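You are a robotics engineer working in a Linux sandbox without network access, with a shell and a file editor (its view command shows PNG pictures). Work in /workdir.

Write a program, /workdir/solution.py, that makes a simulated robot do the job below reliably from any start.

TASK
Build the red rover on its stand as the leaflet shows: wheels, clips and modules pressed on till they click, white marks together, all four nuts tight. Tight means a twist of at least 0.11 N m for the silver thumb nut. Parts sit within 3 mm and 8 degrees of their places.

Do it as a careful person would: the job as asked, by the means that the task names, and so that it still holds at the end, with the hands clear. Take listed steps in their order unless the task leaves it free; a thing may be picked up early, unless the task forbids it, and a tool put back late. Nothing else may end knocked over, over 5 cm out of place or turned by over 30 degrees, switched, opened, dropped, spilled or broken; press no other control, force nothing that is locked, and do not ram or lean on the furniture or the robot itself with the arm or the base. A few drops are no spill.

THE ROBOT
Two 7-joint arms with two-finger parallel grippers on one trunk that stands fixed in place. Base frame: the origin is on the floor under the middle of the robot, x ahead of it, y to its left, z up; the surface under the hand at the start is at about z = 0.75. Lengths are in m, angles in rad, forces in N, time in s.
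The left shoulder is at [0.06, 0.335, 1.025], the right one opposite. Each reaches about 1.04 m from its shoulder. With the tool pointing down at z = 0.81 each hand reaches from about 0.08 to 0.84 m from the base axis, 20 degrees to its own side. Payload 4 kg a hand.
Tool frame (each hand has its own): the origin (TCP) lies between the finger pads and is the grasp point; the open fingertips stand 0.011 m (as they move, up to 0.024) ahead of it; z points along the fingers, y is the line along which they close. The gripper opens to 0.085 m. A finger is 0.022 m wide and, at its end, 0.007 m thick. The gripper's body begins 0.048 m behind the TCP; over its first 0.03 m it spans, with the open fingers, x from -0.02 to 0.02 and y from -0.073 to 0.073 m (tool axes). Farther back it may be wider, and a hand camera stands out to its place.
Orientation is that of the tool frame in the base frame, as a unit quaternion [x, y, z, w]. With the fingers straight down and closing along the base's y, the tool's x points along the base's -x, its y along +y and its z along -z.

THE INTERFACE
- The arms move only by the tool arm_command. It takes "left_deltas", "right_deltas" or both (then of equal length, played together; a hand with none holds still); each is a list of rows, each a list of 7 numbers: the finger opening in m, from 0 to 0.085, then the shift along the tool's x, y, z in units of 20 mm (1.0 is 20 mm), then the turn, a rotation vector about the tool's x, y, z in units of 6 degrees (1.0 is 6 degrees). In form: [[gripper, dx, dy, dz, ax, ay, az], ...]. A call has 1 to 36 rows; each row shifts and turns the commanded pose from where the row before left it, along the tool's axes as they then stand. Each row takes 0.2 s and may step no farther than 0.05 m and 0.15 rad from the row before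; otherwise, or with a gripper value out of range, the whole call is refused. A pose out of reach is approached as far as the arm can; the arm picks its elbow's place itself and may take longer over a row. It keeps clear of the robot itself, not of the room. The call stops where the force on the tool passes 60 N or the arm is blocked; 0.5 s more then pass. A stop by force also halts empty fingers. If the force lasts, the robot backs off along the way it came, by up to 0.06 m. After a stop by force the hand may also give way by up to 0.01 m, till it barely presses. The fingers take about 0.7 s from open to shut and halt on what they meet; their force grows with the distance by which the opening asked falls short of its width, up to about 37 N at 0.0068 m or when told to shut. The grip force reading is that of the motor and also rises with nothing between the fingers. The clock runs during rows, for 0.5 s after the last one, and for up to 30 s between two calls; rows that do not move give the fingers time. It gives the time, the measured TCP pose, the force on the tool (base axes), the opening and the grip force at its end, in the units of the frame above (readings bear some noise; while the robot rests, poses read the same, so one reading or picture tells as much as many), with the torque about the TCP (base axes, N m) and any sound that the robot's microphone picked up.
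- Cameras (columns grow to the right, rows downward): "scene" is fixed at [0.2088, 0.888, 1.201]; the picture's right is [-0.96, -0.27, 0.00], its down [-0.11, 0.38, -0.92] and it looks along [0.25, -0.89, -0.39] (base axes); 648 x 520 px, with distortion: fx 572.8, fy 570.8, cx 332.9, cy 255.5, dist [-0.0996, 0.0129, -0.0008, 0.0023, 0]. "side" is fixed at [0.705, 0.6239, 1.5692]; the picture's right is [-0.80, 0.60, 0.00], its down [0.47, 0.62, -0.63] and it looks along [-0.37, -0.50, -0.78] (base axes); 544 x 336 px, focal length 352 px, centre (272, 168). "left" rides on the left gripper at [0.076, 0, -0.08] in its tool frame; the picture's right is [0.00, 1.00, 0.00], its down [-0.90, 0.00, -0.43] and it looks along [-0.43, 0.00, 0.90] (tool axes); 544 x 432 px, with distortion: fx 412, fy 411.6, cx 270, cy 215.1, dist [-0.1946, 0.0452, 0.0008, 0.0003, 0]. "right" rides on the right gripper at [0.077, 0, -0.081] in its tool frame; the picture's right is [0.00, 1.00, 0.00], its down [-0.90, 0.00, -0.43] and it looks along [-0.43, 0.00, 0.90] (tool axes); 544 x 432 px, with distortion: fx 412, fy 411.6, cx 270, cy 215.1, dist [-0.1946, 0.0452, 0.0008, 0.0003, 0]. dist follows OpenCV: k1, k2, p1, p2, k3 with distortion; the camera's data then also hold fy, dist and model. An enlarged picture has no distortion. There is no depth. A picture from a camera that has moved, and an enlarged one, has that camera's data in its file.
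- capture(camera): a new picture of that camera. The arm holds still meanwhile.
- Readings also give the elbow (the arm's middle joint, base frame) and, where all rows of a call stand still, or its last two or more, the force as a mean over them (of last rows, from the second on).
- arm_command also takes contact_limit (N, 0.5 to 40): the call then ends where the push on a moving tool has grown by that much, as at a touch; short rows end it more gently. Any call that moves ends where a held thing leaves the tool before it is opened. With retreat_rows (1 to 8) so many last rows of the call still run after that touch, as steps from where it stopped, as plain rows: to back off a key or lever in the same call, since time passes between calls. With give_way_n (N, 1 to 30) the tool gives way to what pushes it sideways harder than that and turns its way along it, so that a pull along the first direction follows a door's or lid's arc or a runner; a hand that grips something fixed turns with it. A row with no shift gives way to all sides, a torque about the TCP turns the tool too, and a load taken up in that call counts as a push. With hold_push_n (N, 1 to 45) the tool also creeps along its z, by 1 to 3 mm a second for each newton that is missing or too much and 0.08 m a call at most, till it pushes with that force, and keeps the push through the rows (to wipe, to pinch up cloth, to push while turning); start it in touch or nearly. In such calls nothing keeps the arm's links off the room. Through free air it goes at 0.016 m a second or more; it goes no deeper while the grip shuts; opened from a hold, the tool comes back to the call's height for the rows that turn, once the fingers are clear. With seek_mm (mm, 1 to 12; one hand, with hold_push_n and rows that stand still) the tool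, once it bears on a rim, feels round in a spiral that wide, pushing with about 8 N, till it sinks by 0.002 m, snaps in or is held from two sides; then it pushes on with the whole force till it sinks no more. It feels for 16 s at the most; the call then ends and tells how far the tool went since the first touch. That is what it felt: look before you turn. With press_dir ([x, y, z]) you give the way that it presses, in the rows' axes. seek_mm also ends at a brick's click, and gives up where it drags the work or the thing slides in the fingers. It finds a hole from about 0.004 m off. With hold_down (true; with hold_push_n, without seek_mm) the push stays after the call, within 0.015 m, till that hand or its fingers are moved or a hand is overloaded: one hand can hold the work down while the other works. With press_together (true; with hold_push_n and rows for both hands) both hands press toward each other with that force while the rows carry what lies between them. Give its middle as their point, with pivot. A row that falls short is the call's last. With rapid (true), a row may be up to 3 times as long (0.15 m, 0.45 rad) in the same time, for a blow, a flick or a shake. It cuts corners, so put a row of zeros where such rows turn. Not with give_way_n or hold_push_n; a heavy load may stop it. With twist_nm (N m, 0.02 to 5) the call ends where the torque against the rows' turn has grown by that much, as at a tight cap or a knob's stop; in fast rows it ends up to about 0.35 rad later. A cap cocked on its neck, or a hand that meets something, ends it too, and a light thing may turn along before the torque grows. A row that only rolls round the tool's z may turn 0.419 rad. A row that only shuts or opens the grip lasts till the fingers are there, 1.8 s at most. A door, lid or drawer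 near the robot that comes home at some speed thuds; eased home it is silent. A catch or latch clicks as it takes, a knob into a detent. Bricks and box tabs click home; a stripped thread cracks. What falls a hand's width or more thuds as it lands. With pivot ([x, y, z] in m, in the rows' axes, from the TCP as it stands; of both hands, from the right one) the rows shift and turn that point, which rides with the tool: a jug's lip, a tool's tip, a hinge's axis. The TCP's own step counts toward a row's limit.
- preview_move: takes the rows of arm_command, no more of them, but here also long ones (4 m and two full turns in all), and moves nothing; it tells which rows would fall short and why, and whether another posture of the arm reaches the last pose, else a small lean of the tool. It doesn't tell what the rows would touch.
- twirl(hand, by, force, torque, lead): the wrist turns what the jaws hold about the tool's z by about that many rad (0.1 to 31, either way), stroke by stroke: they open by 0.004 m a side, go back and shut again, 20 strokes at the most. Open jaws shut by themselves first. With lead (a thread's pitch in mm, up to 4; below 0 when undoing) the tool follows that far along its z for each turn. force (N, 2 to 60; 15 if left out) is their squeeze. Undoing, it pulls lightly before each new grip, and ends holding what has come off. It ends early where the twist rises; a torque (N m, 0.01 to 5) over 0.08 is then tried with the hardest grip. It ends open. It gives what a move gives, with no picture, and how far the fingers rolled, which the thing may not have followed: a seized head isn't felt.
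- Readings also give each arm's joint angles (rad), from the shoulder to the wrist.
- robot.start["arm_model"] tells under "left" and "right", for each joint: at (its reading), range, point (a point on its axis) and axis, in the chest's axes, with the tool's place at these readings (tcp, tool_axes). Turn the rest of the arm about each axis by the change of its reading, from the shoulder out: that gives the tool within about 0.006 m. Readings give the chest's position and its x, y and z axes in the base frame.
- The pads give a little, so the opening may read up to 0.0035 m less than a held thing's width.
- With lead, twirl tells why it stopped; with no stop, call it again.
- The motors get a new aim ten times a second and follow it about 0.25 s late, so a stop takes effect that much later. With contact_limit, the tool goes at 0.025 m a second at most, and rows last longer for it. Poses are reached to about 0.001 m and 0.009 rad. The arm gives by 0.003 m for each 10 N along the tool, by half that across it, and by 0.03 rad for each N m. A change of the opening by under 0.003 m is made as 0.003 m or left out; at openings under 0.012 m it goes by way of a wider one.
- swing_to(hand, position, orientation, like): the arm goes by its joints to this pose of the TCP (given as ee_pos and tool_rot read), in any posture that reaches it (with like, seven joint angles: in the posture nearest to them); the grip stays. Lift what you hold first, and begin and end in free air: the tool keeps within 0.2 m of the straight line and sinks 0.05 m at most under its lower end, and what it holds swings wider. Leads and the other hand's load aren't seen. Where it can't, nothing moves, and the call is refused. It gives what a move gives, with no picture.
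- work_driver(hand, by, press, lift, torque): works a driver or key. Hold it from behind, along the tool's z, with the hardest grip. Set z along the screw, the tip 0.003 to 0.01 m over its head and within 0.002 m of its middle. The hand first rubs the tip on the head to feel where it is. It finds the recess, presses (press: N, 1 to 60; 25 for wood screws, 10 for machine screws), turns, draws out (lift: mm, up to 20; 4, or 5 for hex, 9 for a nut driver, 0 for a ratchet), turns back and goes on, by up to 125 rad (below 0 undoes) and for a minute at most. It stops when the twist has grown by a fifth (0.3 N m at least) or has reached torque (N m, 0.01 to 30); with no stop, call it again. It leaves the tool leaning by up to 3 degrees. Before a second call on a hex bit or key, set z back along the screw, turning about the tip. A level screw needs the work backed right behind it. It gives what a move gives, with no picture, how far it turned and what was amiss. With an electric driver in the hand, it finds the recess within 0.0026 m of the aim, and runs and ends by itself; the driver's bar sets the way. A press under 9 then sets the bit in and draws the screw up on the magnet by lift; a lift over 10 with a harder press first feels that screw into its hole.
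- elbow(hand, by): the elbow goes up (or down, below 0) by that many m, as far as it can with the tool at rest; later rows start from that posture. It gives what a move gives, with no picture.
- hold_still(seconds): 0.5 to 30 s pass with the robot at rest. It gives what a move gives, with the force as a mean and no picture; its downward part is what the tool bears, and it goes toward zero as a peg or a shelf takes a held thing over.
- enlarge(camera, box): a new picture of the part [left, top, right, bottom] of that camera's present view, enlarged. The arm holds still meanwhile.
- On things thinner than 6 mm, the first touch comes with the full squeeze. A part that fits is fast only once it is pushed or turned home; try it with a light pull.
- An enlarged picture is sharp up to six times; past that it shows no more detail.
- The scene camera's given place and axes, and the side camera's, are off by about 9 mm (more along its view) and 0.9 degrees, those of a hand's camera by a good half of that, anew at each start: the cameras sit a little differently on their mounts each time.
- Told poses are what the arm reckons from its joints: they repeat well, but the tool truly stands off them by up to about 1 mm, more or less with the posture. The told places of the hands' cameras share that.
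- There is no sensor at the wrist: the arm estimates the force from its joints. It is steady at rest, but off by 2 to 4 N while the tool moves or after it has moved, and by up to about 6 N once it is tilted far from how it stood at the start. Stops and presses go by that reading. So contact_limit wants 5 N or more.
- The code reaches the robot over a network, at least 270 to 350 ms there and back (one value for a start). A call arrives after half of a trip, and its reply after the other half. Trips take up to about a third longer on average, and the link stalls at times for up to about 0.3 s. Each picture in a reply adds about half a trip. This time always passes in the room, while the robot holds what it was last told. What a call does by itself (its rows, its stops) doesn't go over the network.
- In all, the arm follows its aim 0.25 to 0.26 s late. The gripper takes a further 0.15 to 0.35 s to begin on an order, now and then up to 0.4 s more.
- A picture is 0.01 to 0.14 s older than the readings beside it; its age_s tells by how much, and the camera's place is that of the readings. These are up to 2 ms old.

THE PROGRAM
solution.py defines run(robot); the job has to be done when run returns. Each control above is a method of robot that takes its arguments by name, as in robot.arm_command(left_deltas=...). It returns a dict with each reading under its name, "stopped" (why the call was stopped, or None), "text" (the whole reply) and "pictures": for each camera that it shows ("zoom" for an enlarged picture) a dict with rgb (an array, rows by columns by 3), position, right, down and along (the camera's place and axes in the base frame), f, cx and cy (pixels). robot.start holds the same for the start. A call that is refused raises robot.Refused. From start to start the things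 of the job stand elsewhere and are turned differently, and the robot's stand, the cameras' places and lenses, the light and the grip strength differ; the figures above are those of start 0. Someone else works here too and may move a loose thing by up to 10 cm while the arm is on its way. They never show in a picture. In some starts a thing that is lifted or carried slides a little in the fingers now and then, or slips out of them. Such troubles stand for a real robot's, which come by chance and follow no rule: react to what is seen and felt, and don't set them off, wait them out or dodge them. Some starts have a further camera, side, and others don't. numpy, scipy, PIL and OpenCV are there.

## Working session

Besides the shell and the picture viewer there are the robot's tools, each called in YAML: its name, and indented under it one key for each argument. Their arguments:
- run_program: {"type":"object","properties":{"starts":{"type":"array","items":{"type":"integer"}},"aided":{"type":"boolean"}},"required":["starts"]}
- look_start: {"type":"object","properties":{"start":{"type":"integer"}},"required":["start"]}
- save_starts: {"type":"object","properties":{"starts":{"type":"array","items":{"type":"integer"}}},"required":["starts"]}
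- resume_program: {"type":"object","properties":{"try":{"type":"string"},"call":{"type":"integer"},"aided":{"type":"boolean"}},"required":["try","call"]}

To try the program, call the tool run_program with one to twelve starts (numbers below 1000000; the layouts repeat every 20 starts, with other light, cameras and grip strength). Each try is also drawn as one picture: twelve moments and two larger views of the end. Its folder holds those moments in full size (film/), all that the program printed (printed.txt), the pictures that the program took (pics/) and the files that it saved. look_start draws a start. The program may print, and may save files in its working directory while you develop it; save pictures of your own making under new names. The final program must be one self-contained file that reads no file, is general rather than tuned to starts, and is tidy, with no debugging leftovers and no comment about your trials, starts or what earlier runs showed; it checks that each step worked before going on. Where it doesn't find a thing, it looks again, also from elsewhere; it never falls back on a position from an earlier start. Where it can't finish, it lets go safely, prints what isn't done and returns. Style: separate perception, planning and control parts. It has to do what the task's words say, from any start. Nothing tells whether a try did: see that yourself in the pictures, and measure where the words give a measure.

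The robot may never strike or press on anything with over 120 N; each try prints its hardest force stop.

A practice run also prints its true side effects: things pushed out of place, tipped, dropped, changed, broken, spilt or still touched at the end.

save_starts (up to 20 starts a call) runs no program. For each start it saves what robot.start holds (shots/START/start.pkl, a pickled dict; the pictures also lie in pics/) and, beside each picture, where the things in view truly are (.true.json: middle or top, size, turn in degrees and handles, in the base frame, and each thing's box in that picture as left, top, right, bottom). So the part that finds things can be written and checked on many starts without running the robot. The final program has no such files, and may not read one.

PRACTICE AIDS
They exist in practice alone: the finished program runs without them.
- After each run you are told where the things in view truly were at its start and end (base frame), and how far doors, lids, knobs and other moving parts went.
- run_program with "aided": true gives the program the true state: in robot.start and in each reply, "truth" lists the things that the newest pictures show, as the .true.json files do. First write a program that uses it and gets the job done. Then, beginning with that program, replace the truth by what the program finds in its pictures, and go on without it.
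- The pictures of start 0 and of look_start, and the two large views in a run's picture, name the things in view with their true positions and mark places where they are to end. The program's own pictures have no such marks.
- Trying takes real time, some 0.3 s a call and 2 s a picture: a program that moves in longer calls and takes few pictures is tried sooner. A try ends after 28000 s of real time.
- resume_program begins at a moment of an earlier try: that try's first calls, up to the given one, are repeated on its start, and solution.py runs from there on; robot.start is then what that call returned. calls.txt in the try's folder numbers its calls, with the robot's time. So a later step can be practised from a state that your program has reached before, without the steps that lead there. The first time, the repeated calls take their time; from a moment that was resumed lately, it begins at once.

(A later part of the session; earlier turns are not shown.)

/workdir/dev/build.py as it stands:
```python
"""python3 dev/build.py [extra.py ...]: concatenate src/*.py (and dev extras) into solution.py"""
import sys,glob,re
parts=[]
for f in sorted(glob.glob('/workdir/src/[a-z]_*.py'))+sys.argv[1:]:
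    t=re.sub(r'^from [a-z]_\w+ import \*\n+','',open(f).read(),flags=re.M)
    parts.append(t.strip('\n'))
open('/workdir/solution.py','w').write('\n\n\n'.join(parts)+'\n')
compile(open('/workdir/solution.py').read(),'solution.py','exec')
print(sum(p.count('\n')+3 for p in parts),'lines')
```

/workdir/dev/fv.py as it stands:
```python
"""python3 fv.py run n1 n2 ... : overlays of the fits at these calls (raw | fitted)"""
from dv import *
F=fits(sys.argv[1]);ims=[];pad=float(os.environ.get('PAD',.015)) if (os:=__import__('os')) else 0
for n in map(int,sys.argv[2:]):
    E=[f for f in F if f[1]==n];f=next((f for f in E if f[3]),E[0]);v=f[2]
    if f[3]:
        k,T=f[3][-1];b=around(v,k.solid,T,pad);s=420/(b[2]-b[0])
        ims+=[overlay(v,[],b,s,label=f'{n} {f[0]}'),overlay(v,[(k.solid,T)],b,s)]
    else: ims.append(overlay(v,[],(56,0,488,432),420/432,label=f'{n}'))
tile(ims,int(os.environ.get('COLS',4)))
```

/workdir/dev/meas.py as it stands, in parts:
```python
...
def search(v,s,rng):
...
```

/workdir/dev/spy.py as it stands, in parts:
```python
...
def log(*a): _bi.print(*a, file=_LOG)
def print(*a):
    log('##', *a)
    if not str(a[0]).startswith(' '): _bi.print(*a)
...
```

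```bash
cd /workdir; for s in 33 36 42; do echo "--- $s"; awk '/^=== /{p=/line sensor/} p' runs/022_start$s/log.txt | grep -v "swing [LR] t.*g[0-9]* *$\|captu\|  err\|op85" | sed -E "s/'(hold_push_n|press_dir|contact_limit|seek_mm)'/\1/g; s/arm_c //; s/ +/ /g; s/press_dir: \[[^]]*\]//" | cut -c1-170 | awk '/holder/{q=1} /^===/{q=0; print} q' | head -70; done; grep -H "FIT line\|=== line" runs/022_*/log.txt | cut -c10-110
```

```text
--- 33
=== line sensor seat [82. 0. 0.] R cost 2.2 w16 open[28. 21.] 0>0 from [324.8 155.4 755.3] to [328. -80. 780.4] (1s)
 holder z [-4.3 -1.4 -8.9] x [ 4.8 -8.7 -0.9] gap 57
318 L x1 op0 d[0. 0. 0.] t775 p[ 299.5 548.9 1100.3] F[-1.4 -1.3 -1.2] w0.0 g34 
320 L x2 op0 d[ 5.1 -27. 53.1] t781 p[472.1 -77. 818.1] F[-3.8 0.8 -1.5] w0.0 g33 
321 L x1 op0 d[ 2.2 -8.4 17.1] t783 p[472.7 -77. 805.2] F[-0.1 0.4 1.2] w0.0 g34 {contact_limit: 10.0} stopped in row 1: TOUCH 
322 L x8 op0 d[0. 0. 0.] t785 p[472.9 -76.9 804.7] F[-10. 13.4 39.8] w0.0 g34 {hold_push_n: 40.0, , 'hold_down': 1.0} 
 held line sensor 0.37 tool axes [-0.7 -0.1 -0.7 -5.8 -6.4 5.2]
 seat [ 1.2 -0.3 1. 0.4 0.9 0. ]
325 R x2 op0 d[-0.4 3.2 29.9] t791 p[330.9 -80.3 824.9] F[ 2.1 0.1 -0.1] w15.8 g42 
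 held line sensor 0.36 tool axes [-0.1 -0. -0.2 -1.1 1.1 -1.3]
 seat [ 0.4 0. 0.3 0.2 -0.1 -0.7]
328 R x1 op0 d[-0.1 0.1 10.8] t795 p[331.1 -80.5 819.2] F[ 2.4 -0.7 0.1] w15.8 g42 {contact_limit: 10.0} stopped in row 1: TOUCH 
329 R x3 op0 d[0. 0. 0.] t797 p[330.9 -80.3 819. ] F[ 1.4 -3.3 12.6] w15.8 g42 {hold_push_n: 12.0, } 
331 R x1 op0 d[-0. 0. 5.7] t800 p[331.4 -80.4 819.5] F[ 2.4 -0.5 0.1] w15.8 g42 {contact_limit: 10.0} stopped in row 1: TOUCH 
332 R x3 op0 d[0. 0. 0.] t801 p[331. -80.4 819. ] F[ 0.2 -2.2 14.1] w15.8 g42 {hold_push_n: 12.0, } 
334 R x6 op0 d[0. 0. 0.] t804 p[331. -80.6 818.8] F[-2.1 -3.3 21.1] w15.8 g42 {hold_push_n: 22.0, } 
335 R x6 op0 d[0. 0. 0.] t806 p[331. -80.6 818.5] F[-4.4 -5.8 35.2] w15.8 g41 {hold_push_n: 34.0, } 
336 R x6 op0 d[0. 0. 0.] t808 p[331.1 -79.6 811.5] F[-6.1 -5.3 39.6] w15.5 g42 {hold_push_n: 45.0, } 
338 R x1 op21 d[0. 0. 0.] t811 p[331.2 -79.6 811.5] F[2. 0.5 0.7] w21.1 g0 
339 R x2 op21 d[ 0.4 0.1 -45. ] t813 p[331.2 -79.7 856.6] F[ 2.3 -1. -1.1] w21.5 g0 
340 R x1 op0 d[0. 0. 0.] t815 p[331.6 -79.8 856.8] F[ 2.2 -1.2 -1. ] w0.0 g29 
341 R x1 op0 d[-0.2 -2. 26.8] t816 p[329.4 -80.2 829.7] F[ 2.9 -0.7 0.2] w0.0 g30 {contact_limit: 10.0} 
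342 R x1 op0 d[0.3 0.3 7.8] t818 p[330.3 -78.9 824.9] F[ 0.9 -1. 4.8] w0.0 g32 {contact_limit: 10.0} 
343 R x6 op0 d[0. 0. 0.] t820 p[331. -78.3 824. ] F[-0.6 -4.2 21.9] w0.0 g31 {hold_push_n: 22.0, } 
344 R x6 op0 d[0. 0. 0.] t822 p[331. -78.3 823.9] F[-3.1 -6.9 36.1] w0.0 g32 {hold_push_n: 34.0, } 
345 R x6 op0 d[0. 0. 0.] t824 p[331.1 -78.3 823.9] F[-4.6 -8.5 45.4] w0.0 g32 {hold_push_n: 45.0, } 
347 R x2 op0 d[ 1.2 0.3 -75. ] t826 p[331.6 -78. 899.8] F[ 1. -0.6 0.2] w0.0 g30 
349 L x2 op0 d[ -5.2 34.3 -66.5] t829 p[473.2 -76.7 880.3] F[-2.1 -0.9 -1.4] w0.0 g34 
## Trying again: the line sensor did not click.
## Trying again: no way was found to fit the line sensor.
 inspect line sensor 0.48 [ 1.6 -1.4 1.5 6.5 8.5 2.1]
=== line sensor seat [82. 0. 0.] L cost 5.9 w48 open[54. 56.] 29v>30v from [329.8 -81.2 783.9] to [328. -80. 780.4] (0s)
 holder z [ 0. 2.6 -9.7] x [10. -0. -0.] gap 60
370 R x1 op0 d[0. 0. 0.] t887 p[ 299.9 -549.6 1100.2] F[ 1.9 -0.1 0.3] w0.0 g22 
372 R x2 op0 d[ 0.2 15.5 57.7] t892 p[462. -85.7 817.9] F[ 2.4 -1. 0. ] w0.0 g22 
373 R x1 op0 d[ 0. 4.9 16.6] t894 p[461.8 -85.6 805.4] F[ 0.6 -0.7 7.2] w0.0 g22 {contact_limit: 10.0} 
374 R x8 op0 d[0. 0. 0.] t896 p[461.7 -85.7 805.1] F[-7.8 -5.6 40.6] w0.0 g22 {hold_push_n: 40.0, , 'hold_down': 1.0} 
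375 L x1 op0 d[ 2.4 -0. 4.2] t898 p[318.5 -82.8 815.2] F[-2.1 1.8 0.7] w47.9 g41 {contact_limit: 10.0} stopped in row 1: TOUCH 
376 L x3 op0 d[0. 0. 0.] t899 p[318.4 -82.9 814.8] F[-4.2 6.3 13.9] w47.9 g41 {hold_push_n: 12.0, } 
378 L x6 op0 d[0. 0. 0.] t903 p[318.1 -82.6 813.7] F[-3. 5.1 21.4] w47.9 g42 {hold_push_n: 22.0, } heard: snap
 FIT line sensor True missing 2.3 off [ 1.3 -1.4 2.3]
381 R x2 op0 d[ 0.1 -20.2 -72.2] t906 p[461.5 -86.1 880.6] F[ 2. -1. 0.3] w0.0 g22 
383 L x1 op56 d[0. 0. 0.] t912 p[318.1 -82.5 813.8] F[-2.2 0.8 2.1] w56.8 g0 
384 L x2 op56 d[-38.6 0. -64.3] t913 p[317.6 -82.3 889.2] F[ 0.9 1.8 -0.3] w56.8 g0 
 TRAY [ 2.2 -1.6 0. 0. 0. -1. ]
 inspect line sensor 0.59 [ 0.9 0. 1.5 -0.7 -3.2 -2. ]
--- 36
=== line sensor seat [82. 0. 0.] R cost 2.8 w48 open[60. 56.] 0>0 from [525.2 -60.9 755.4] to [ 427.7 -180.2 780.2] (1s)
 holder z [ 0. -2.6 -9.7] x [ 5. 8.4 -2.2] gap 22
307 L x2 op0 d[13.6 -7.8 57.3] t722 p[ 561.7 -174.1 819.2] F[-0.9 0.5 0.4] w0.0 g27 
308 L x1 op0 d[ 3.6 -2.5 18.1] t724 p[ 561.7 -174.4 806.8] F[ 0.1 -0.2 2.6] w0.0 g27 {contact_limit: 10.0} stopped in row 1: TOUCH 
309 L x8 op0 d[0. 0. 0.] t726 p[ 561.6 -174.4 806.3] F[-13.4 13.8 39.7] w0.0 g27 {hold_push_n: 40.0, , 'hold_down': 1.0} 
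 held line sensor 0.47 tool axes [-0.4 -0.1 -0.6 -0.1 -7.8 -2.7]
 seat [ 2.2 -0.8 0.1 -0.5 -0.2 0.8]
312 R x2 op0 d[-2.7 -0.8 31.4] t730 p[ 435.2 -181.5 818.4] F[0. 1.2 1. ] w48.1 g37 
 held line sensor 0.47 tool axes [ -0. -0.1 -0.3 2.8 -15.2 -1.2]
 seat [ 0.1 0.1 0.2 -0.5 -0.4 -0.5]
315 R x1 op0 d[ 0.9 0.7 -0.4] t734 p[ 433.7 -180.8 818.6] F[0.6 1.1 0.4] w48.1 g36 
316 R x1 op0 d[-0.2 0. 10.8] t735 p[ 434.8 -180.5 811.8] F[-0.7 0. 8.7] w48.1 g37 {contact_limit: 10.0} 
317 R x3 op0 d[0. 0. 0.] t736 p[ 434.8 -180.6 811.8] F[-0.9 0.8 13.3] w48.1 g37 {hold_push_n: 12.0, } 
319 R x1 op0 d[-0. 0. 4.2] t739 p[ 435.6 -180.7 811.7] F[-1.8 -0.3 8.1] w48.1 g36 {contact_limit: 10.0} 
320 R x3 op0 d[0. 0. 0.] t740 p[ 435.6 -180.7 811.7] F[-0.8 -1.1 11.4] w48.1 g37 {hold_push_n: 12.0, } 
322 R x6 op0 d[0. 0. 0.] t744 p[ 435.7 -180.8 811.7] F[-6.8 -1.3 23. ] w48.1 g37 {hold_push_n: 22.0, } 
323 R x6 op0 d[0. 0. 0.] t746 p[ 435.8 -180.8 811.6] F[-7.4 -2.4 34.8] w48.1 g36 {hold_push_n: 34.0, } 
324 R x6 op0 d[0. 0. 0.] t748 p[ 435.9 -180.8 811.6] F[-12.6 -3.6 47.3] w48.1 g37 {hold_push_n: 45.0, } 
 FIT line sensor False missing 3.2 off [ 1.6 -0.3 3.2]
326 R x1 op0 d[ 0. -0. -6.8] t750 p[ 436.4 -181.2 819.1] F[ 0.8 0.3 -1. ] w48.1 g36 
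 held line sensor 0.48 tool axes [ 0.1 0. -0.1 0.1 3.5 3.1]
 seat [ 0.1 -0.4 0.1 -0.6 -0.1 -0.3]
329 R x1 op0 d[1.9 0.1 0.1] t753 p[ 434.7 -180.5 818.4] F[ 0.7 0.7 -0.4] w48.1 g37 
330 R x1 op0 d[-0.1 0. 10.6] t754 p[ 434.6 -180.6 814.1] F[1.4 0.2 0.4] w48.1 g36 {contact_limit: 10.0} stopped in row 1: TOUCH 
331 R x3 op0 d[0. 0. 0.] t756 p[ 435.7 -181. 811.5] F[-1.2 1. 13.3] w48.1 g37 {hold_push_n: 12.0, } 
333 R x6 op0 d[0. 0. 0.] t760 p[ 436.1 -181.2 811.5] F[-2.3 -1.6 20.7] w48.1 g37 {hold_push_n: 22.0, } 
334 R x6 op0 d[0. 0. 0.] t762 p[ 436.2 -181.2 811.5] F[-5.1 -3.1 33.9] w48.1 g37 {hold_push_n: 34.0, } 
335 R x6 op0 d[0. 0. 0.] t764 p[ 436.2 -181.3 811.6] F[-8.5 -4.6 45.5] w48.1 g37 {hold_push_n: 45.0, } 
 FIT line sensor False missing 3.0 off [ 1.8 -0.2 3. ]
337 R x1 op0 d[ 0. -0. -7.] t766 p[ 436.2 -181.6 818.3] F[-0.1 0.9 -1.3] w48.1 g37 
 held line sensor 0.48 tool axes [ 0.1 -0. -0.2 1.2 1.2 1.6]
 seat [ 0.1 -0.2 0.2 0.3 -0.4 -0.5]
340 R x1 op0 d[ 1.8 0.1 -0.5] t769 p[ 434.5 -180.7 818.6] F[ 0.8 1. -0.3] w48.1 g36 
341 R x1 op0 d[-0. 0. 10.9] t771 p[ 435.4 -181.4 813.9] F[ 2.5 0.2 -0.3] w48.1 g37 {contact_limit: 10.0} stopped in row 1: TOUCH 
342 R x3 op0 d[0. 0. 0.] t773 p[ 436.1 -181.3 811.9] F[ 1.1 -2.3 11.5] w48.1 g37 {hold_push_n: 12.0, } 
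344 R x1 op0 d[-0. 0. 4.3] t775 p[ 436.5 -181.6 812. ] F[-0.1 1.5 1.8] w48.1 g36 {contact_limit: 10.0} stopped in row 1: TOUCH 
345 R x3 op0 d[0. 0. 0.] t777 p[ 436.5 -181.5 811.8] F[-0.6 -0.4 12.4] w48.1 g36 {hold_push_n: 12.0, } 
347 R x3 op0 d[0. 0. 0.] t789 p[ 436.8 -181.7 812. ] F[ 0.4 0.4 -0.1] w48.1 g36 {hold_push_n: 12.0, , seek_mm: 3.0} stopped in row 3: it sank and bears again, or is held 
349 R x6 op0 d[0. 0. 0.] t792 p[ 436.9 -181.6 811.6] F[-4.4 -2.8 22. ] w48.1 g36 {hold_push_n: 22.0, } 
350 R x6 op0 d[0. 0. 0.] t794 p[ 436.9 -181.6 811.6] F[-5.8 -5. 35.1] w48.1 g38 {hold_push_n: 34.0, } 
351 R x6 op0 d[0. 0. 0.] t796 p[ 437.5 -181.7 811.4] F[-8.9 -5.4 46.6] w48.1 g37 {hold_push_n: 45.0, } 
353 R x1 op56 d[0. 0. 0.] t799 p[ 437.5 -181.9 810.7] F[-0.2 1.6 0.3] w56.3 g0 
354 R x2 op56 d[ 1.3 -0.1 -45. ] t800 p[ 436.8 -181.4 856.1] F[-0.4 0.8 0.9] w56.3 g0 
355 R x1 op0 d[0. 0. 0.] t802 p[ 437.2 -181.7 855.9] F[-0.2 1.1 0.7] w0.0 g30 
356 R x1 op0 d[ 7.9 0.3 27. ] t805 p[ 429.3 -181.1 829.8] F[ 0. 0.4 -0.1] w0.0 g30 {contact_limit: 10.0} 
357 R x1 op0 d[ 0.5 -0.4 8.7] t806 p[ 429.6 -181.5 824.6] F[-0.4 0. 7.8] w0.0 g27 {contact_limit: 10.0} 
358 R x6 op0 d[0. 0. 0.] t808 p[ 429.4 -181.9 823.3] F[-4.4 -2.2 24. ] w0.0 g27 {hold_push_n: 22.0, } heard: snap
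 FIT line sensor True missing 2.4 off [ 0.8 -0.4 2.4]
361 L x2 op0 d[-16.4 10.2 -72.5] t811 p[ 561.4 -173.1 881.1] F[-2. 0. 2.3] w0.0 g27 
363 R x2 op0 d[ 1.8 -0.1 -75. ] t818 p[ 430. -181.8 898.2] F[-0.4 0.3 0.4] w0.0 g30 
 TRAY [ 3.8 -2.3 0. 0. -0. 0.2]
 inspect line sensor 0.54 [ 0.6 0.2 0.5 -0.7 6.1 -2.3]
--- 42
=== line sensor seat [82. 0. 0.] L cost 2.5 w48 open[60. 56.] 0>0 from [437.9 133.9 756.1] to [380.7 -80.6 780.9] (1s)
 holder z [-4.3 1.4 -8.9] x [-4.8 -8.7 0.9] gap 66
316 R x1 op0 d[0. 0. 0.] t740 p[ 300. -549.8 1100. ] F[-0.2 0.4 -1.1] w0.0 g36 
318 R x2 op0 d[ -5.2 -26.7 52.9] t751 p[525. -84.4 818.1] F[ 1.2 -0.7 0.3] w0.0 g35 
319 R x1 op0 d[-2.1 -8.2 16.8] t753 p[525. -84.8 805.7] F[-0.7 -0.1 3. ] w0.0 g35 {contact_limit: 10.0} stopped in row 1: TOUCH 
320 R x8 op0 d[0. 0. 0.] t756 p[525.2 -84.8 805. ] F[-11.6 -8.1 40.3] w0.0 g35 {hold_push_n: 40.0, , 'hold_down': 1.0} 
 held line sensor 0.47 tool axes [-0.7 0. -0.7 1.7 -2.8 0. ]
 seat [ 0.2 -0.1 0.4 -0.4 0.1 1.9]
323 L x2 op0 d[-0.4 -0.3 31.1] t760 p[383.7 -80.6 820.1] F[-1.2 0.9 -1.1] w48.1 g47 
 held line sensor 0.50 tool axes [ -0.1 0. -0.3 2. -21.8 0.5]
 seat [ 0. -0.2 0.1 -0.2 -0.2 -0.1]
326 L x1 op0 d[0. 0.2 0.4] t763 p[384.2 -80.1 819.2] F[-1.3 0.5 -1.3] w48.1 g46 
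327 L x1 op0 d[-0.3 -0. 10.8] t764 p[385. -80.3 811.7] F[-1.7 0.6 4.9] w48.1 g46 {contact_limit: 10.0} 
328 L x6 op0 d[0. 0. 0.] t766 p[385.1 -80.4 811.4] F[-5.4 4.9 22.1] w48.1 g47 {hold_push_n: 22.0, } 
329 L x6 op0 d[0. 0. 0.] t768 p[385.3 -80.4 811.3] F[-8. 9.4 34.5] w48.1 g47 {hold_push_n: 34.0, } 
330 L x6 op0 d[0. 0. 0.] t770 p[385.8 -80.6 811.1] F[-9.4 12.2 50.7] w48.1 g46 {hold_push_n: 45.0, } heard: snap
331 swing L t772 p[385.7 -80.5 812.1] F[-3.1 0.8 1.5] w48.1 g47 heard: pop
 FIT line sensor True missing 2.7 off [ 1.7 -0.3 2.7]
333 R x2 op0 d[ 5.6 34.1 -66.6] t775 p[524.9 -84.8 879.5] F[-0.7 -0.3 -0.8] w0.0 g35 
335 L x1 op56 d[0. 0. 0.] t788 p[385.2 -80.6 812.2] F[-1.5 0.8 -0.6] w56.4 g0 
336 L x2 op56 d[ 2.1 0.2 -75. ] t789 p[385.9 -79.8 886.8] F[-0.8 0.4 -1.8] w56.4 g0 
 inspect line sensor 0.47 [ 1.5 -0.1 1.1 -0.8 17.4 0.5]
start32/log.txt:=== line sensor seat [82.  0.  0.] R cost 3.1 w48 open[60. 56.] 0>0 from [303.7  28.6
start32/log.txt:   FIT line sensor True missing 1.3 off [ 1.2 -0.2  1.3]
start33/log.txt:=== line sensor seat [82.  0.  0.] R cost 2.2 w16 open[28. 21.] 0>0 from [324.8 155.4
start33/log.txt:=== line sensor seat [82.  0.  0.] L cost 5.9 w48 open[54. 56.] 29v>30v from [329.8 -
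start33/log.txt:   FIT line sensor True missing 2.3 off [ 1.3 -1.4  2.3]
start34/log.txt:=== line sensor seat [82.  0.  0.] R cost 1.8 w16 open[28. 21.] 0>0 from [606.2  50.9
start34/log.txt:   FIT line sensor False missing 5.4 off [ 1.1 -0.3  5.4]
start34/log.txt:   FIT line sensor True missing 0.7 off [ 0.3 -1.7  0.7]
start35/log.txt:=== line sensor seat [82.  0.  0.] R cost 1.8 w16 open[28. 21.] 0>0 from [565.3 -29.7
start35/log.txt:   FIT line sensor True missing 1.0 off [-0.4 -1.2  1. ]
start36/log.txt:=== line sensor seat [82.  0.  0.] R cost 2.8 w48 open[60. 56.] 0>0 from [525.2 -60.9
start36/log.txt:   FIT line sensor False missing 3.2 off [ 1.6 -0.3  3.2]
start36/log.txt:   FIT line sensor False missing 3.0 off [ 1.8 -0.2  3. ]
start36/log.txt:   FIT line sensor True missing 2.4 off [ 0.8 -0.4  2.4]
start37/log.txt:=== line sensor seat [82.  0.  0.] L cost 2.3 w16 open[28. 21.] 0>0 from [325.   55.2
start37/log.txt:   FIT line sensor True missing -0.0 off [-0.5  1.3 -0. ]
start39/log.txt:=== line sensor seat [82.  0.  0.] R cost 2.9 w48 open[60. 56.] 0>0 from [299.  179.5
start39/log.txt:   FIT line sensor True missing 1.0 off [1.3 0.2 1. ]
start41/log.txt:=== line sensor seat [82.  0.  0.] R cost 2.3 w16 open[28. 21.] 0>0 from [353.6 222.4
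start41/log.txt:   FIT line sensor True missing 0.5 off [0.1 1.  0.5]
start42/log.txt:=== line sensor seat [82.  0.  0.] L cost 2.5 w48 open[60. 56.] 0>0 from [437.9 133.9
start42/log.txt:   FIT line sensor True missing 2.7 off [ 1.7 -0.3  2.7]
start43/log.txt:=== line sensor seat [82.  0.  0.] R cost 2.1 w16 open[28. 24.] 0>0 from [375.5 205.6
start43/log.txt:   FIT line sensor True missing 0.4 off [ 0.2 -1.8  0.4]
start44/log.txt:=== line sensor seat [82.  0.  0.] R cost 4.5 w16 open[22. 21.] 0>0 from [252.5 134.6
start44/log.txt:   FIT line sensor True missing -2.6 off [ 0.   0.1 -2.6]
```

```bash
cd /workdir/dev; cat > t27.py <<'EOF'
"""per pressed part: tool z at pick and at click"""
import re,glob,sys
for name in sys.argv[2:]:
  for d in sorted(glob.glob(f'/workdir/runs/{sys.argv[1]}*')):
    L=open(d+'/log.txt').read().split('\n');cur=None
    for l in L:
        if l.startswith('==='):
            cur=dict(l=l,held=[],pick=None) if l.startswith('=== '+name+' seat') else None
        elif cur:
            p=re.search(r' p\[(.*?)\]',l);p=p and [float(x) for x in p[1].split()]
            if cur['pick'] is None and ' op0 ' in l and p: cur['pick']=p;cur['w']=re.search(r' w([\d.]+)',l)[1]
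            if l.startswith('   sight'): cur['sight']=l.split(name)[1][:24]
            if l.startswith('   held'): cur['held'].append([float(x) for x in re.search(r'\[(.*?)\]',l)[1].split()])
            if 'snap' in l: cur['click']=p;cur['F']=re.search(r'hold_push_n.: ([\d.]+)',l);cur['F']=cur['F'] and cur['F'][1]
            if l.startswith('   FIT') and 'True' in l: cur['fit']=l.split('True')[1]
            if l.startswith('   inspect') and 'fit' in cur:
                import numpy as np;np.set_printoptions(precision=1,suppress=True)
                a,b=[[float(x) for x in m.split()] for m in re.findall(r'(?:from|to) \[(.*?)\]',cur['l'])]
                c=cur.get('click')
                print(d[-2:],name,'w',cur['w'],re.search(r'\] (\S+>\S+)',cur['l'])[1],'F',cur.get('F'),'rise-extra %.1f'%((c[2]-cur['pick'][2])-(b[2]-a[2])) if c else '','held',np.sum(cur['held'],0)[[0,2,4]] if cur['held'] else '',re.sub(' +',' ',cur['fit']),'| insp',re.sub(' +',' ',l.split(name)[1]));cur=None
EOF
python3 t27.py 022 "line sensor" sonar controller beacon
```

```text
32 line sensor w 48.0 0>0 F 22.0 rise-extra 0.8 held [ -0.5  -0.8 -24.7]  missing 1.3 off [ 1.2 -0.2 1.3] | insp  0.51 [ 0.9 -0.2 0.7 0.4 5.4 1.3]
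33 line sensor w 47.9 29v>30v F 22.0 rise-extra 1.9 held   missing 2.3 off [ 1.3 -1.4 2.3] | insp  0.59 [ 0.9 0. 1.5 -0.7 -3.2 -2. ]
34 line sensor w 16.1 0>0 F 12.0 rise-extra 0.7 held [-0.6 -0.8  0.8]  missing 0.7 off [ 0.3 -1.7 0.7] | insp  0.60 [-0.2 -0.9 0.8 -0.3 -1.2 -2.6]
35 line sensor w 16.1 0>0 F 12.0 rise-extra 1.2 held [-0.7 -0.7 -4.6]  missing 1.0 off [-0.4 -1.2 1. ] | insp  0.63 [-0.4 -1. 0.7 -0.5 -3.3 1.2]
36 line sensor w 48.1 0>0 F 22.0 rise-extra 14.3 held [ -0.2  -1.2 -18.3]  missing 2.4 off [ 0.8 -0.4 2.4] | insp  0.54 [ 0.6 0.2 0.5 -0.7 6.1 -2.3]
37 line sensor w 16.0 0>0 F 22.0 rise-extra 0.1 held [-0.3 -0.8 -6. ]  missing -0.0 off [-0.5 1.3 -0. ] | insp  0.57 [-0.4 1. 0.8 -1.9 -2.3 -2.9]
39 line sensor w 48.1 0>0 F 12.0 rise-extra 0.9 held [ -0.6  -0.9 -24.1]  missing 1.0 off [1.3 0.2 1. ] | insp  0.48 [ 0.9 -0.4 0.7 0.5 13.7 3.3]
41 line sensor w 15.9 0>0 F 34.0 rise-extra 0.9 held [-0.5 -0.6 -6.2]  missing 0.5 off [0.1 1. 0.5] | insp  0.51 [1.3 0.7 0.7 0.1 6. 1.5]
42 line sensor w 48.1 0>0 F 45.0 rise-extra 1.5 held [ -0.8  -1.  -24.6]  missing 2.7 off [ 1.7 -0.3 2.7] | insp  0.47 [ 1.5 -0.1 1.1 -0.8 17.4 0.5]
43 line sensor w 16.1 0>0 F 22.0 rise-extra 0.8 held [-0.8 -0.9 -3.3]  missing 0.4 off [ 0.2 -1.8 0.4] | insp  0.59 [ 1.2 -1.3 0.9 7.2 7. 3.4]
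44 line sensor w 16.0 0>0 F 45.0 rise-extra -3.1 held [-0.6 -0.5 -0.5]  missing -2.6 off [ 0. 0.1 -2.6] | insp  0.60 [-0.4 -0.7 0.7 1.3 -1.6 -3.1]
33 sonar w 16.8 0>0 F 45.0 rise-extra -3.7 held [ 0.  -0.1  6.8]  missing -3.8 off [ 0.7 -1.1 -3.8] | insp  0.63 [0.6 0.3 0.3 1.5 6.5 2.1]
34 sonar w 17.2 2>0 F 22.0 rise-extra 1.3 held [-0.1  0.1 -3.7]  missing 0.4 off [ 1. -0.2 0.4] | insp  0.60 [ 0.3 -0.4 0.3 -0.7 7.5 0.6]
36 sonar w 16.8 0>0 F 34.0 rise-extra 0.6 held [-0.3 -0.2 -2.5]  missing -0.2 off [ 1.1 0.2 -0.2] | insp  0.49 [ 1.1 -0.8 0.4 -1. 12.9 0.7]
37 sonar w 16.8 0>0 F None rise-extra 5.3 held [0.2 4.2 0.3]  missing 0.5 off [ 0.8 -0.1 0.5] | insp  0.53 [ 0.4 -1.4 0.7 3.6 6.7 -9.7]
39 sonar w 45.1 21v>15v F None rise-extra 3.6 held [ 0.   0.2 -0.7]  missing 0.6 off [ 1.1 -0.1 0.6] | insp  0.65 [ 1.1 -1.4 0.6 -2.8 15.7 20.1]
41 sonar w 17.0 15^>15^ F 34.0 rise-extra -0.1 held [ 0.  -0.2 -1.7]  missing 0.0 off [ 0.9 -0. 0. ] | insp  0.71 [ 1.5 0.1 0.3 -1.1 7.6 -1.1]
44 sonar w 17.2 0>0 F 22.0 rise-extra 0.9 held [-0.3 -0.2  5.3]  missing 0.6 off [ 0.3 -0.5 0.6] | insp  0.58 [ 0.8 0.4 0. -3.5 9.5 -1.8]
33 controller w 43.9 0>0 F 22.0 rise-extra 0.8 held [ 0.  -0.2 -0.5]  missing 0.6 off [ 0.4 -0.1 0.6] | insp  0.62 [ 0. -0.2 0.4 5.3 4.6 5.7]
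34 controller w 55.1 0>0 F 34.0 rise-extra -0.1 held [ -0.3  -0.4 -14.1]  missing 0.0 off [-0. -0.2 0. ] | insp  0.47 [-0.4 -0.2 0.4 -2.4 0.1 4.1]
36 controller w 44.1 0>0 F 34.0 rise-extra 0.4 held [-0.3 -0.3 10.3]  missing 0.4 off [-0.1 -0.4 0.4] | insp  0.63 [ 0.6 -0.5 0.4 -0.3 3.2 1.2]
37 controller w 54.8 0>0 F 34.0 rise-extra 0.7 held [  0.   -0.1 -12.1]  missing 0.4 off [-0.2 0.3 0.4] | insp  0.47 [-0.3 -0.6 0.3 2.1 3.2 3.2]
39 controller w 44.0 0>0 F 34.0 rise-extra 0.1 held [-0.5 -0.5 -2.4]  missing 0.7 off [0.4 0.3 0.7] | insp  0.60 [0.8 0. 0.2 0.7 6.2 6.6]
41 controller w 44.0 0>0 F 22.0 rise-extra 0.6 held [-0.4 -0.4  5.2]  missing 0.8 off [0.3 0.8 0.8] | insp  0.56 [ 0.8 0.8 0.2 -13.1 4.2 3.6]
44 controller w 44.0 0>0 F 22.0 rise-extra 0.4 held [ 0.2 -0.1  1.2]  missing 0.2 off [0.4 0.1 0.2] | insp  0.61 [ 0.4 0.7 0.4 3. -0.5 -4.1]
33 beacon w 20.1 0>0 F 22.0 rise-extra 0.4 held [-0.2 -0.1 -6.7]  missing 0.3 off [-0.1 -0.1 0.3] | insp  0.85 [ 1.2 0.4 -0. 1. 5.8 -0.3]
34 beacon w 19.5 30^>60v F 22.0 rise-extra 14.8 held [ 0.   0.1 17.2]  missing -0.1 off [-0.3 -0.4 -0.1] | insp  0.71 [ 0.5 0.4 0.6 -3. 3.7 0.2]
36 beacon w 19.7 45v>45^ F 34.0 rise-extra 18.5 held [ -0.7  -0.7 -42.2]  missing 0.1 off [-0.1 0.8 0.1] | insp  0.79 [-0.2 0. 0. 1.1 -1.2 -0. ]
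37 beacon w 19.6 30v>60^ F 34.0 rise-extra 10.0 held [-0.2  0.   2.6]  missing 0.8 off [-0.2 0.5 0.8] | insp  0.57 [-1.1 0. 0.2 9.1 -6. 0.3]
39 beacon w 20.0 0>0 F 22.0 rise-extra 0.7 held [-0.3 -0.4 -9.1]  missing 0.9 off [-0.1 0.2 0.9] | insp  0.83 [ 0.4 -0.2 0. -0.6 -0.5 -0.1]
41 beacon w 19.6 0>0 F 12.0 rise-extra 0.4 held [-0.1 -0.1 -9.4]  missing 0.5 off [0. 0.1 0.5] | insp  0.82 [-0.3 0.3 -0.1 -1.4 -3.4 -0.2]
44 beacon w 19.6 45v>45^ F 22.0 rise-extra 19.2 held [ -0.4  -0.3 -26.6]  missing 0.1 off [-0.4 -0.1 0.1] | insp  0.62 [ 0. 0.1 0. -3. 1.1 0.1]
```

```bash
cd /workdir; n=$(grep -n "=== spacer" runs/022_start42/log.txt | sed -n 3p | cut -d: -f1); tail -n +$n runs/022_start42/log.txt | grep -v "swing [LR] t.*g[0-9]* *$\|  err\|op85" | sed -E "s/'(hold_push_n|press_dir|contact_limit|seek_mm)'/\1/g; s/arm_c //; s/ +/ /g; s/press_dir: \[[^]]*\]//" | cut -c1-170 | awk '/captu/{printf "(%s) ", $1; next} 1' | head -120
```

```text
=== spacer seat [-86. 48. 0.] L cost 1.0 w13 open[25. 21.] 15v>15v from [428.6 203.9 797.5] to [ 548.7 -128.7 822.9] (3s)
(428)  sight spacer 0.40 [ 0.3 0.7 0. -0.1 0. -2.8]
## Trying again: the spacer is not where it was.
(431) (434) (437)  inspect spacer 0.00 [0. 0. 0. 0. 0. 0.]
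 inspect spacer 0.06 [ 0. -0. 0. 0.4 -0. -0. ]
 inspect spacer 0.00 [0. 0. 0. 0. 0. 0.]
 find spacer near | 0.67 [429.3 205. 776.4] up[-0. -0. 1.] 1s
=== spacer seat [-86. 48. 0.] L cost 1.0 w13 open[25. 21.] 15^>15^ from [429.3 205. 755.4] to [ 548.7 -128.6 780.9] (3s)
(440)  sight spacer 0.66 [-0.3 -0.3 0.1 0.1 0. 3.4]
441 L x1 op25 d[0. 0. 0.] t1064 p[428.4 203.3 874.1] F[-1.4 1.2 0.4] w24.8 g0 
442 L x1 op25 d[-6.5 -0.3 24.3] t1066 p[427.9 204. 848.4] F[-1.3 2.1 -0.3] w24.8 g0 
443 L x2 op25 d[-13.3 0.4 47.6] t1068 p[428.5 203. 799.7] F[-1.2 0.9 0.3] w24.8 g0 {contact_limit: 8.0} 
444 L x1 op0 d[0. 0. 0.] t1070 p[428.5 203. 799.7] F[-1.2 1.1 0.5] w12.7 g46 
445 L x2 op0 d[ 19.5 -0.1 -72.4] t1071 p[428. 203.2 874.9] F[-0.7 1.3 -0.5] w12.7 g47 
(448)  held spacer 0.49 tool axes [ -17.7 -0. -4.3 -1.1 -402.6 -0.6]
 seat [-0.6 0.4 0.4 0.4 0.9 -0.5]
449 L x5 op0 d[-14.9 0.9 22.3] t1086 p[ 547.4 -124.4 886.7] F[-1.3 0.1 -1.4] w12.7 g47 
(451)  held spacer 0.53 tool axes [-0. 0. 0. 0.1 0. 0.1]
 seat [-0.1 0.3 0.1 -0. 0.1 -0.8]
452 L x2 op0 d[-36.5 -0.3 46.7] t1091 p[ 547.5 -129.7 841.4] F[-0.7 -1.3 -1.6] w12.7 g46 {contact_limit: 10.0} stopped in row 2: TOUCH 
453 L x3 op0 d[0. 0. 0.] t1092 p[ 550.3 -130.7 832. ] F[ 2. -2.4 1.2] w12.7 g46 {hold_push_n: 12.0, } 
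455 L x1 op0 d[-2.5 0. 3.1] t1094 p[ 550.4 -130.8 828.2] F[-2.2 -0.5 -0.2] w12.7 g46 {contact_limit: 10.0} 
 FIT spacer True missing -0.3 off [ 2.8 -7.1 -0.3]
456 L x1 op21 d[0. 0. 0.] t1096 p[ 551.2 -130.2 828.7] F[-0.6 -0.4 0.8] w21.6 g0 
457 L x2 op21 d[ 47. -0.9 -58.4] t1097 p[ 550.3 -130.6 903.7] F[-1.9 -0.7 -1.1] w21.6 g0 
(460)  inspect spacer 0.04 [-0. -0.2 -0. 2.9 -0.1 0. ]
(463) (466)  inspect spacer 0.10 [ 0.3 -0.2 0.1 2.6 5.3 -0. ]
## Trying again: the spacer is not in its seat.
(469) (472) (475)  inspect spacer 0.09 [-0.1 0.4 -0. -6.5 -1.3 -0. ]
 inspect spacer 0.08 [-0. 0.3 -0. -4.8 -1.2 -0. ]
 inspect spacer 0.08 [-0.2 0.1 0. -1.9 -2.4 0. ]
 find spacer near | 0.32 [ 599.6 -132.6 781.3] up[-0. 0. 1.] 2s
 find spacer any near | 0.77 [ 611.7 -132.6 762.9] up[-0.7 0.6 -0.4] 3s
=== spacer seat [-86. 48. 0.] L cost 1.1 w13 open[25. 21.] 15v>15v from [343.5 246.5 797.6] to [ 548.7 -128.7 822.9] (4s)
(478)  sight spacer 0.73 [-0.2 0.9 -0. 0. 0.1 4.6]
479 L x1 op25 d[0. 0. 0.] t1170 p[345.1 246.5 873.6] F[-1.2 0.1 -1.7] w24.8 g0 
480 L x1 op25 d[ 5.9 -0.9 23.9] t1171 p[345. 247.7 849.3] F[-1.1 1.3 -1. ] w24.8 g0 
481 L x2 op25 d[13.2 0. 48.6] t1174 p[344.8 247.1 799.2] F[-0.8 0.7 -0.7] w24.8 g0 {contact_limit: 8.0} 
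482 L x1 op0 d[0. 0. 0.] t1175 p[344.8 247.1 799.3] F[-0.3 1. -0.3] w11.9 g47 
483 L x1 op0 d[ -7.7 0. -29. ] t1176 p[345. 247.3 829.9] F[-2.3 1.3 -2.1] w11.9 g47 
(487)  held spacer 0.36 tool axes [ -0.2 0. -0.1 0.3 -14.6 -0.1]
 seat [-0.6 1.1 0.1 0.4 -0.2 1.1]
488 L x2 op0 d[ 8.4 -0.6 29.3] t1188 p[ 547.8 -125.6 882.7] F[-0.7 1.6 -0.5] w11.9 g47 
(490)  held spacer 0.43 tool axes [ 0. -0. 0. 1.8 -0.9 -0.5]
 seat [-0.1 -0.2 0.2 0.4 -0.3 0.5]
491 L x1 op0 d[ 0.5 -0.4 -0.4] t1192 p[ 547.5 -124.2 883.2] F[-0.8 1. -1.1] w11.9 g47 
492 L x2 op0 d[14.5 -0.4 57.6] t1195 p[ 547.4 -124.2 825.1] F[-0.7 0.1 1.2] w11.9 g47 {contact_limit: 10.0} 
 FIT spacer True missing 0.4 off [-0.1 0.5 0.4]
493 L x1 op21 d[0. 0. 0.] t1197 p[ 547. -123.6 823. ] F[-0.8 -0.4 -1.2] w21.3 g0 
494 L x2 op21 d[-17.7 0.2 -72.9] t1198 p[ 547.2 -123.6 899.3] F[-0.3 1. -0.8] w20.8 g0 
(497)  inspect spacer 0.52 [-0.5 0.9 -0.2 -6.9 -1.8 0. ]
=== spacer seat [ 86. -48. 0.] L cost 3.1 w13 open[25. 21.] 10^>60v from [ 592.3 -131.7 770.8] to [376.7 -32.7 823. ] (1s)
(500)  sight spacer 0.93 [ -0.7 -0.3 0.6 2.1 -14.2 0.3]
501 L x1 op25 d[0. 0. 0.] t1212 p[ 600.1 -129.1 862.2] F[-0.3 0.2 -0.3] w24.8 g0 
502 L x1 op25 d[-4.7 -1.9 24.1] t1214 p[ 598.6 -130.1 838.9] F[ 0.6 0.5 -0.3] w24.8 g0 
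503 L x2 op25 d[-7.1 -5.4 50.5] t1216 p[ 598.7 -129.3 786.3] F[-2.2 -0.2 -0.4] w24.8 g0 {contact_limit: 8.0} 
504 L x1 op0 d[0. 0. 0.] t1218 p[ 598.7 -129.4 786.4] F[-1.8 0. -0.4] w11.9 g47 
505 L x3 op0 d[ 15.2 8.7 -98.5] t1220 p[ 598.3 -128. 886.7] F[ 0. 0.4 -0.9] w11.9 g47 
 holder z [ 0. 2.6 -9.7] x [10. -0. -0.] gap 71
508 R x1 op0 d[0. 0. 0.] t1228 p[ 300. -549.5 1100.2] F[-0.3 -0.5 0. ] w0.0 g38 
510 R x2 op0 d[ 0.3 16.3 57.8] t1233 p[515.7 -87.4 819.1] F[-1.2 -1.1 1.3] w0.0 g38 
511 R x1 op0 d[-1. 4.1 17.5] t1235 p[514.1 -86.8 805.8] F[-4.6 -2.2 6.9] w0.0 g38 {contact_limit: 10.0} 
512 R x8 op0 d[0. 0. 0.] t1237 p[514. -86.9 805.5] F[-13.7 -7.8 39.6] w0.0 g38 {hold_push_n: 40.0, , 'hold_down': 1.0} 
(514)  held spacer 0.39 tool axes [-0.1 -0. -0.2 1.7 3.6 -3. ]
 seat [ 0.1 0.3 -0.3 1. 0.3 -2.1]
515 L x2 op0 d[26.9 0.3 15.3] t1241 p[380.6 -14.3 878.3] F[-2.9 0.3 -1. ] w11.9 g46 
(517)  held spacer 0.45 tool axes [ 0. 0. -0. 0.2 0.8 -0.3]
 seat [-0.1 -0. 0.3 0.5 1.4 -0.4]
518 L x1 op0 d[-0.2 0.3 -0.2] t1244 p[381. -14.4 878.7] F[-3.1 0.6 -1.6] w11.9 g46 
519 L x2 op0 d[51.3 -0.2 29.6] t1248 p[380.8 -14. 820.7] F[-3.5 2.8 2.2] w11.9 g47 {contact_limit: 10.0} 
 FIT spacer True missing 0.2 off [-0.1 0.4 0.2]
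521 R x2 op0 d[ 0.3 -19.8 -72.3] t1250 p[513.1 -86.6 881.2] F[-0.6 -1.9 -0.9] w0.0 g38 
523 L x1 op21 d[0. 0. 0.] t1256 p[381.2 -14.5 820.8] F[-1.9 -0.4 -1.7] w21.3 g0 
524 L x2 op21 d[-64.9 0.2 -37.5] t1257 p[380.6 -14.2 894.1] F[-1.2 -1.2 -2.9] w21.3 g0 
(527)  inspect spacer 0.51 [ 0.2 0.1 0.2 -3. -2.4 -0.1]
=== spacer STAGE R cost 6.2 w42 open[54. 50.] 7^>8v from [ 562.7 -200.8 761.8] to [ 389.7 -221.2 762. ] (36s)
(532)  sight spacer 0.02 [ 0.2 -0. 0.1 0.3 -0. -3.9]
## Trying again: the spacer is not where it was.
(535) (538) (541)  inspect spacer 0.08 [ 0. 0.2 -0. -2.6 0.5 0. ]
 find spacer near | 0.36 [ 636.5 -327.6 789.9] up[-0.5 0.1 0.8] 6s
 find spacer any near | 0.69 [ 509.3 -250.5 761.9] up[-0.8 0.6 -0. ] 5s
=== spacer STAGE R cost 8.4 w42 open[54. 50.] 38^>7v from [ 520.5 -232.7 761.9] to [ 405.7 -260. 762. ] (24s)
(544)  sight spacer 0.93 [ 0.2 -0.9 0.1 0.1 -0.1 -5.3]
545 R x1 op54 d[0. 0. 0.] t1363 p[ 522. -258.2 856.4] F[3. 0.9 2.1] w54.0 g0 
546 R x1 op54 d[-15.7 -0.9 19.4] t1364 p[ 522.3 -259.8 832.1] F[ 0.2 -0.9 -0.9] w54.0 g0 
547 R x2 op54 d[-30.6 0. 40.3] t1367 p[ 521.9 -258.9 780.6] F[ 1.6 0. -0.1] w54.0 g0 {contact_limit: 8.0} 
548 R x1 op0 d[0. 0. 0.] t1369 p[ 522.3 -259.5 781.3] F[-0.1 0. -0.8] w42.1 g46 
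549 R x2 op0 d[ 30.3 -0.2 -39.8] t1370 p[ 521.2 -258.9 830.9] F[ 0.6 -0.8 0.8] w42.1 g46 
551 R x1 op0 d[-0. -0.1 5.1] t1381 p[ 400.1 -239.2 826.2] F[-0.2 1.7 -0.1] w42.1 g46 
(553)  held spacer 0.40 tool axes [-0.4 -0. -0.2 0.5 1.1 -2.3]
554 R x1 op0 d[ 3.3 0.3 20. ] t1384 p[ 400.8 -239.9 806.4] F[ 0.4 -0.3 -0.6] w42.1 g46 
555 R x1 op0 d[ 2.9 -0.5 20.6] t1386 p[ 399.8 -239.1 785.9] F[ 0. -0.1 1. ] w42.1 g46 {contact_limit: 8.0} 
556 R x1 op50 d[0. 0. 0.] t1387 p[ 400. -238.9 786. ] F[0.2 0.2 0.4] w50.0 g0 
557 R x2 op50 d[-10. -0.3 -74.3] t1388 p[ 400.2 -239.2 860.8] F[0.9 2. 1.7] w50.0 g0 
## Trying again: no way was found to fit the spacer.
(561) (564) (567)  inspect spacer 0.05 [-0.1 0. 0.1 -0. -1.5 0. ]
 find spacer near | 0.23 [ 478.3 -126.3 822.5] up[-0. -0. 1.] 2s
 find spacer any near | 0.81 [ 397.1 -239.8 761.9] up[-0.8 0.6 -0. ] 2s
## Trying again: no way was found to fit the spacer.
(570) (573) (576)  inspect spacer 0.05 [-0.1 0. 0.1 -0.7 -0.5 -0. ]
 find spacer near | 0.23 [ 264.3 -376.9 771.5] up[-0. 0. 1.] 2s
 find spacer any near | 0.78 [ 397.3 -239.6 761.8] up[-0.8 0.6 -0. ] 2s
## Trying again: no way was found to fit the spacer.
(579) (582) (585)  inspect spacer 0.06 [ 0. 0.1 0.1 -0.4 -0.4 0. ]
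 find spacer near | 0.22 [ 391.5 -226.5 776.6] up[0. 0. 1.] 1s
 find spacer any near | 0.78 [ 397.4 -239.8 761.8] up[-0.8 0.6 -0. ] 2s
## Trying again: no way was found to fit the spacer.
(588) (591) (594)  inspect spacer 0.05 [-0.1 -0. 0. 0.6 -0.6 0. ]
 find spacer near | 0.24 [ 475.5 -128.8 823. ] up[0.1 0.1 1. ] 2s
 find spacer any near | 0.77 [ 397.3 -239.8 761.8] up[-0.8 0.6 -0. ] 2s
## Trying again: no way was found to fit the spacer.
(597) (600) (603)  inspect spacer 0.05 [-0. 0. 0. -0.3 0.3 -0. ]
 find spacer near | 0.25 [ 475.5 -126.1 822.3] up[ 0.1 -0. 1. ] 2s
 find spacer any near | 0.80 [ 397.1 -239.6 761.8] up[-0.8 0.6 -0. ] 2s
## Trying again: no way was found to fit the spacer.
Traceback (most recent call last):
 File "solution.py", line 2317, in build
 self.advance(self.open_seats(step))
 ~~~~~~~~~~~~^^^^^^^^^^^^^^^^^^^^^^^
 File "solution.py", line 2334, in advance
```

```bash
cd /workdir/dev; export OMP_NUM_THREADS=1; python3 build.py >/dev/null; PAD=.012 COLS=4 python3 fv.py 022_start42 428 448 451 487; cd ..; grep -H "held" runs/022_*/log.txt | awk '{s=$0; sub(/.*\[/,"",s); sub(/\]/,"",s); split(s,a," "); if (a[1]^2+a[3]^2>2.2 || a[5]^2>2500) print}' | cut -c10-130;  grep -H -B3 "has left the fingers" runs/022_*/log.txt | cut -c10-220
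```

```text
start32/log.txt:   held motor 0.55 tool axes [ -0.6  -0.1  -0.3   2.1 -55.   -1.2]
start32/log.txt:   held motor 0.56 tool axes [  0.3  -0.1   1.5  -0.6 -39.6  -0.5]
start32/log.txt:366 swing L t887 p[557.8   3.4 907.3] F[-1.6 -4.7  0.7] w0.0 g33  stopped: the held thing left the tool 
start33/log.txt:   held spacer 0.39 tool axes [-1.5 -0.1  2.1  1.4 14.7 -0.3]
start35/log.txt:   held motor 0.59 tool axes [  0.6  -0.    3.3  -0.6 -79.2  -0.1]
start35/log.txt:  File "solution.py", line 2169, in chassis_held
start37/log.txt:   held motor 0.53 tool axes [ -1.5   0.1   2.8  -3.3 -33.1  -3.6]
start37/log.txt:   held deck 0.61 tool axes [-0.2  0.1  5.3 -4.3 -6.4 -1.1]
start37/log.txt:   held sonar 0.58 tool axes [ 0.2  0.2  4.1 -1.4 -2.2 -1.9]
start42/log.txt:   held motor 0.47 tool axes [  0.8  -1.    2.7   0.6 -12.1  -5.7]
start42/log.txt:   held spacer 0.49 tool axes [ -17.1   -0.    -4.     0.6 -387.9    0.4]
start42/log.txt:   held spacer 0.49 tool axes [ -17.7   -0.    -4.3   -1.1 -402.6   -0.6]
start32/log.txt-105 arm_c R x1 op0 d[ 0.3  0.5 20.9] t299 p[385.7 100.8 795.2] F[-1.9 -2.5  7.5] w46.8 g4 {'contact_limit': 8.0} stopped in row 1: TOUCH 
start32/log.txt-107 arm_c R x2 op0 d[ -0.1  -0.2 -40. ] t302 p[384.8  99.8 830.4] F[-0.2  0.7 -2.5] w9.2 g41   
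start32/log.txt-      err [-1.5 -1.6 -7.6 -4.2  4.7  1.7]
start32/log.txt:## Trying again: the motor has left the fingers.

start32/log.txt-365 arm_c L x1 op0 d[  0.1  -0.1 -30. ] t885 p[552.4 186.7 839.4] F[ 1.7 -2.  -0.7] w12.8 g41   
start32/log.txt-366 swing L t887 p[557.8   3.4 907.3] F[-1.6 -4.7  0.7] w0.0 g33  stopped: the held thing left the tool 
start32/log.txt-368 arm_c L x2 op0 d[ -0.1  -0.1 -40. ] t890 p[559.1   6.2 947.2] F[ 0.6 -2.1 -3. ] w0.0 g33   
start32/log.txt:## Trying again: the spacer has left the fingers.

start37/log.txt-315 arm_c R x1 op0 d[0. 0. 0.] t710 p[416.2  34.7 793.7] F[1.7 1.4 1.2] w34.0 g45   
start37/log.txt-316 arm_c R x2 op0 d[ -0.3  -0.3 -75. ] t711 p[416.5  34.7 868.9] F[0.9 1.6 0.4] w0.0 g30  stopped in row 2: the held thing left the tool 
start37/log.txt-318 arm_c R x2 op0 d[ -0.2  -0.2 -40. ] t714 p[416.3  34.6 909.1] F[2.6 1.5 2. ] w0.0 g36   
start37/log.txt:## Trying again: the battery has left the fingers.

start43/log.txt-304 arm_c L x3 op0 d[   0.1    0.2 -100. ] t710 p[537.  216.1 893.8] F[-0.4 -0.3 -1.8] w33.9 g40   
start43/log.txt-305 swing L t722 p[444.9 -20.1 894.2] F[ 0.1  1.6 -0.6] w0.0 g31  stopped: the held thing left the tool 
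start43/log.txt-307 arm_c L x2 op0 d[ -0.1  -0.  -40. ] t725 p[445.3 -19.5 934.4] F[-0.1  1.1 -1. ] w0.0 g32   
start43/log.txt:## Trying again: the battery has left the fingers.
```

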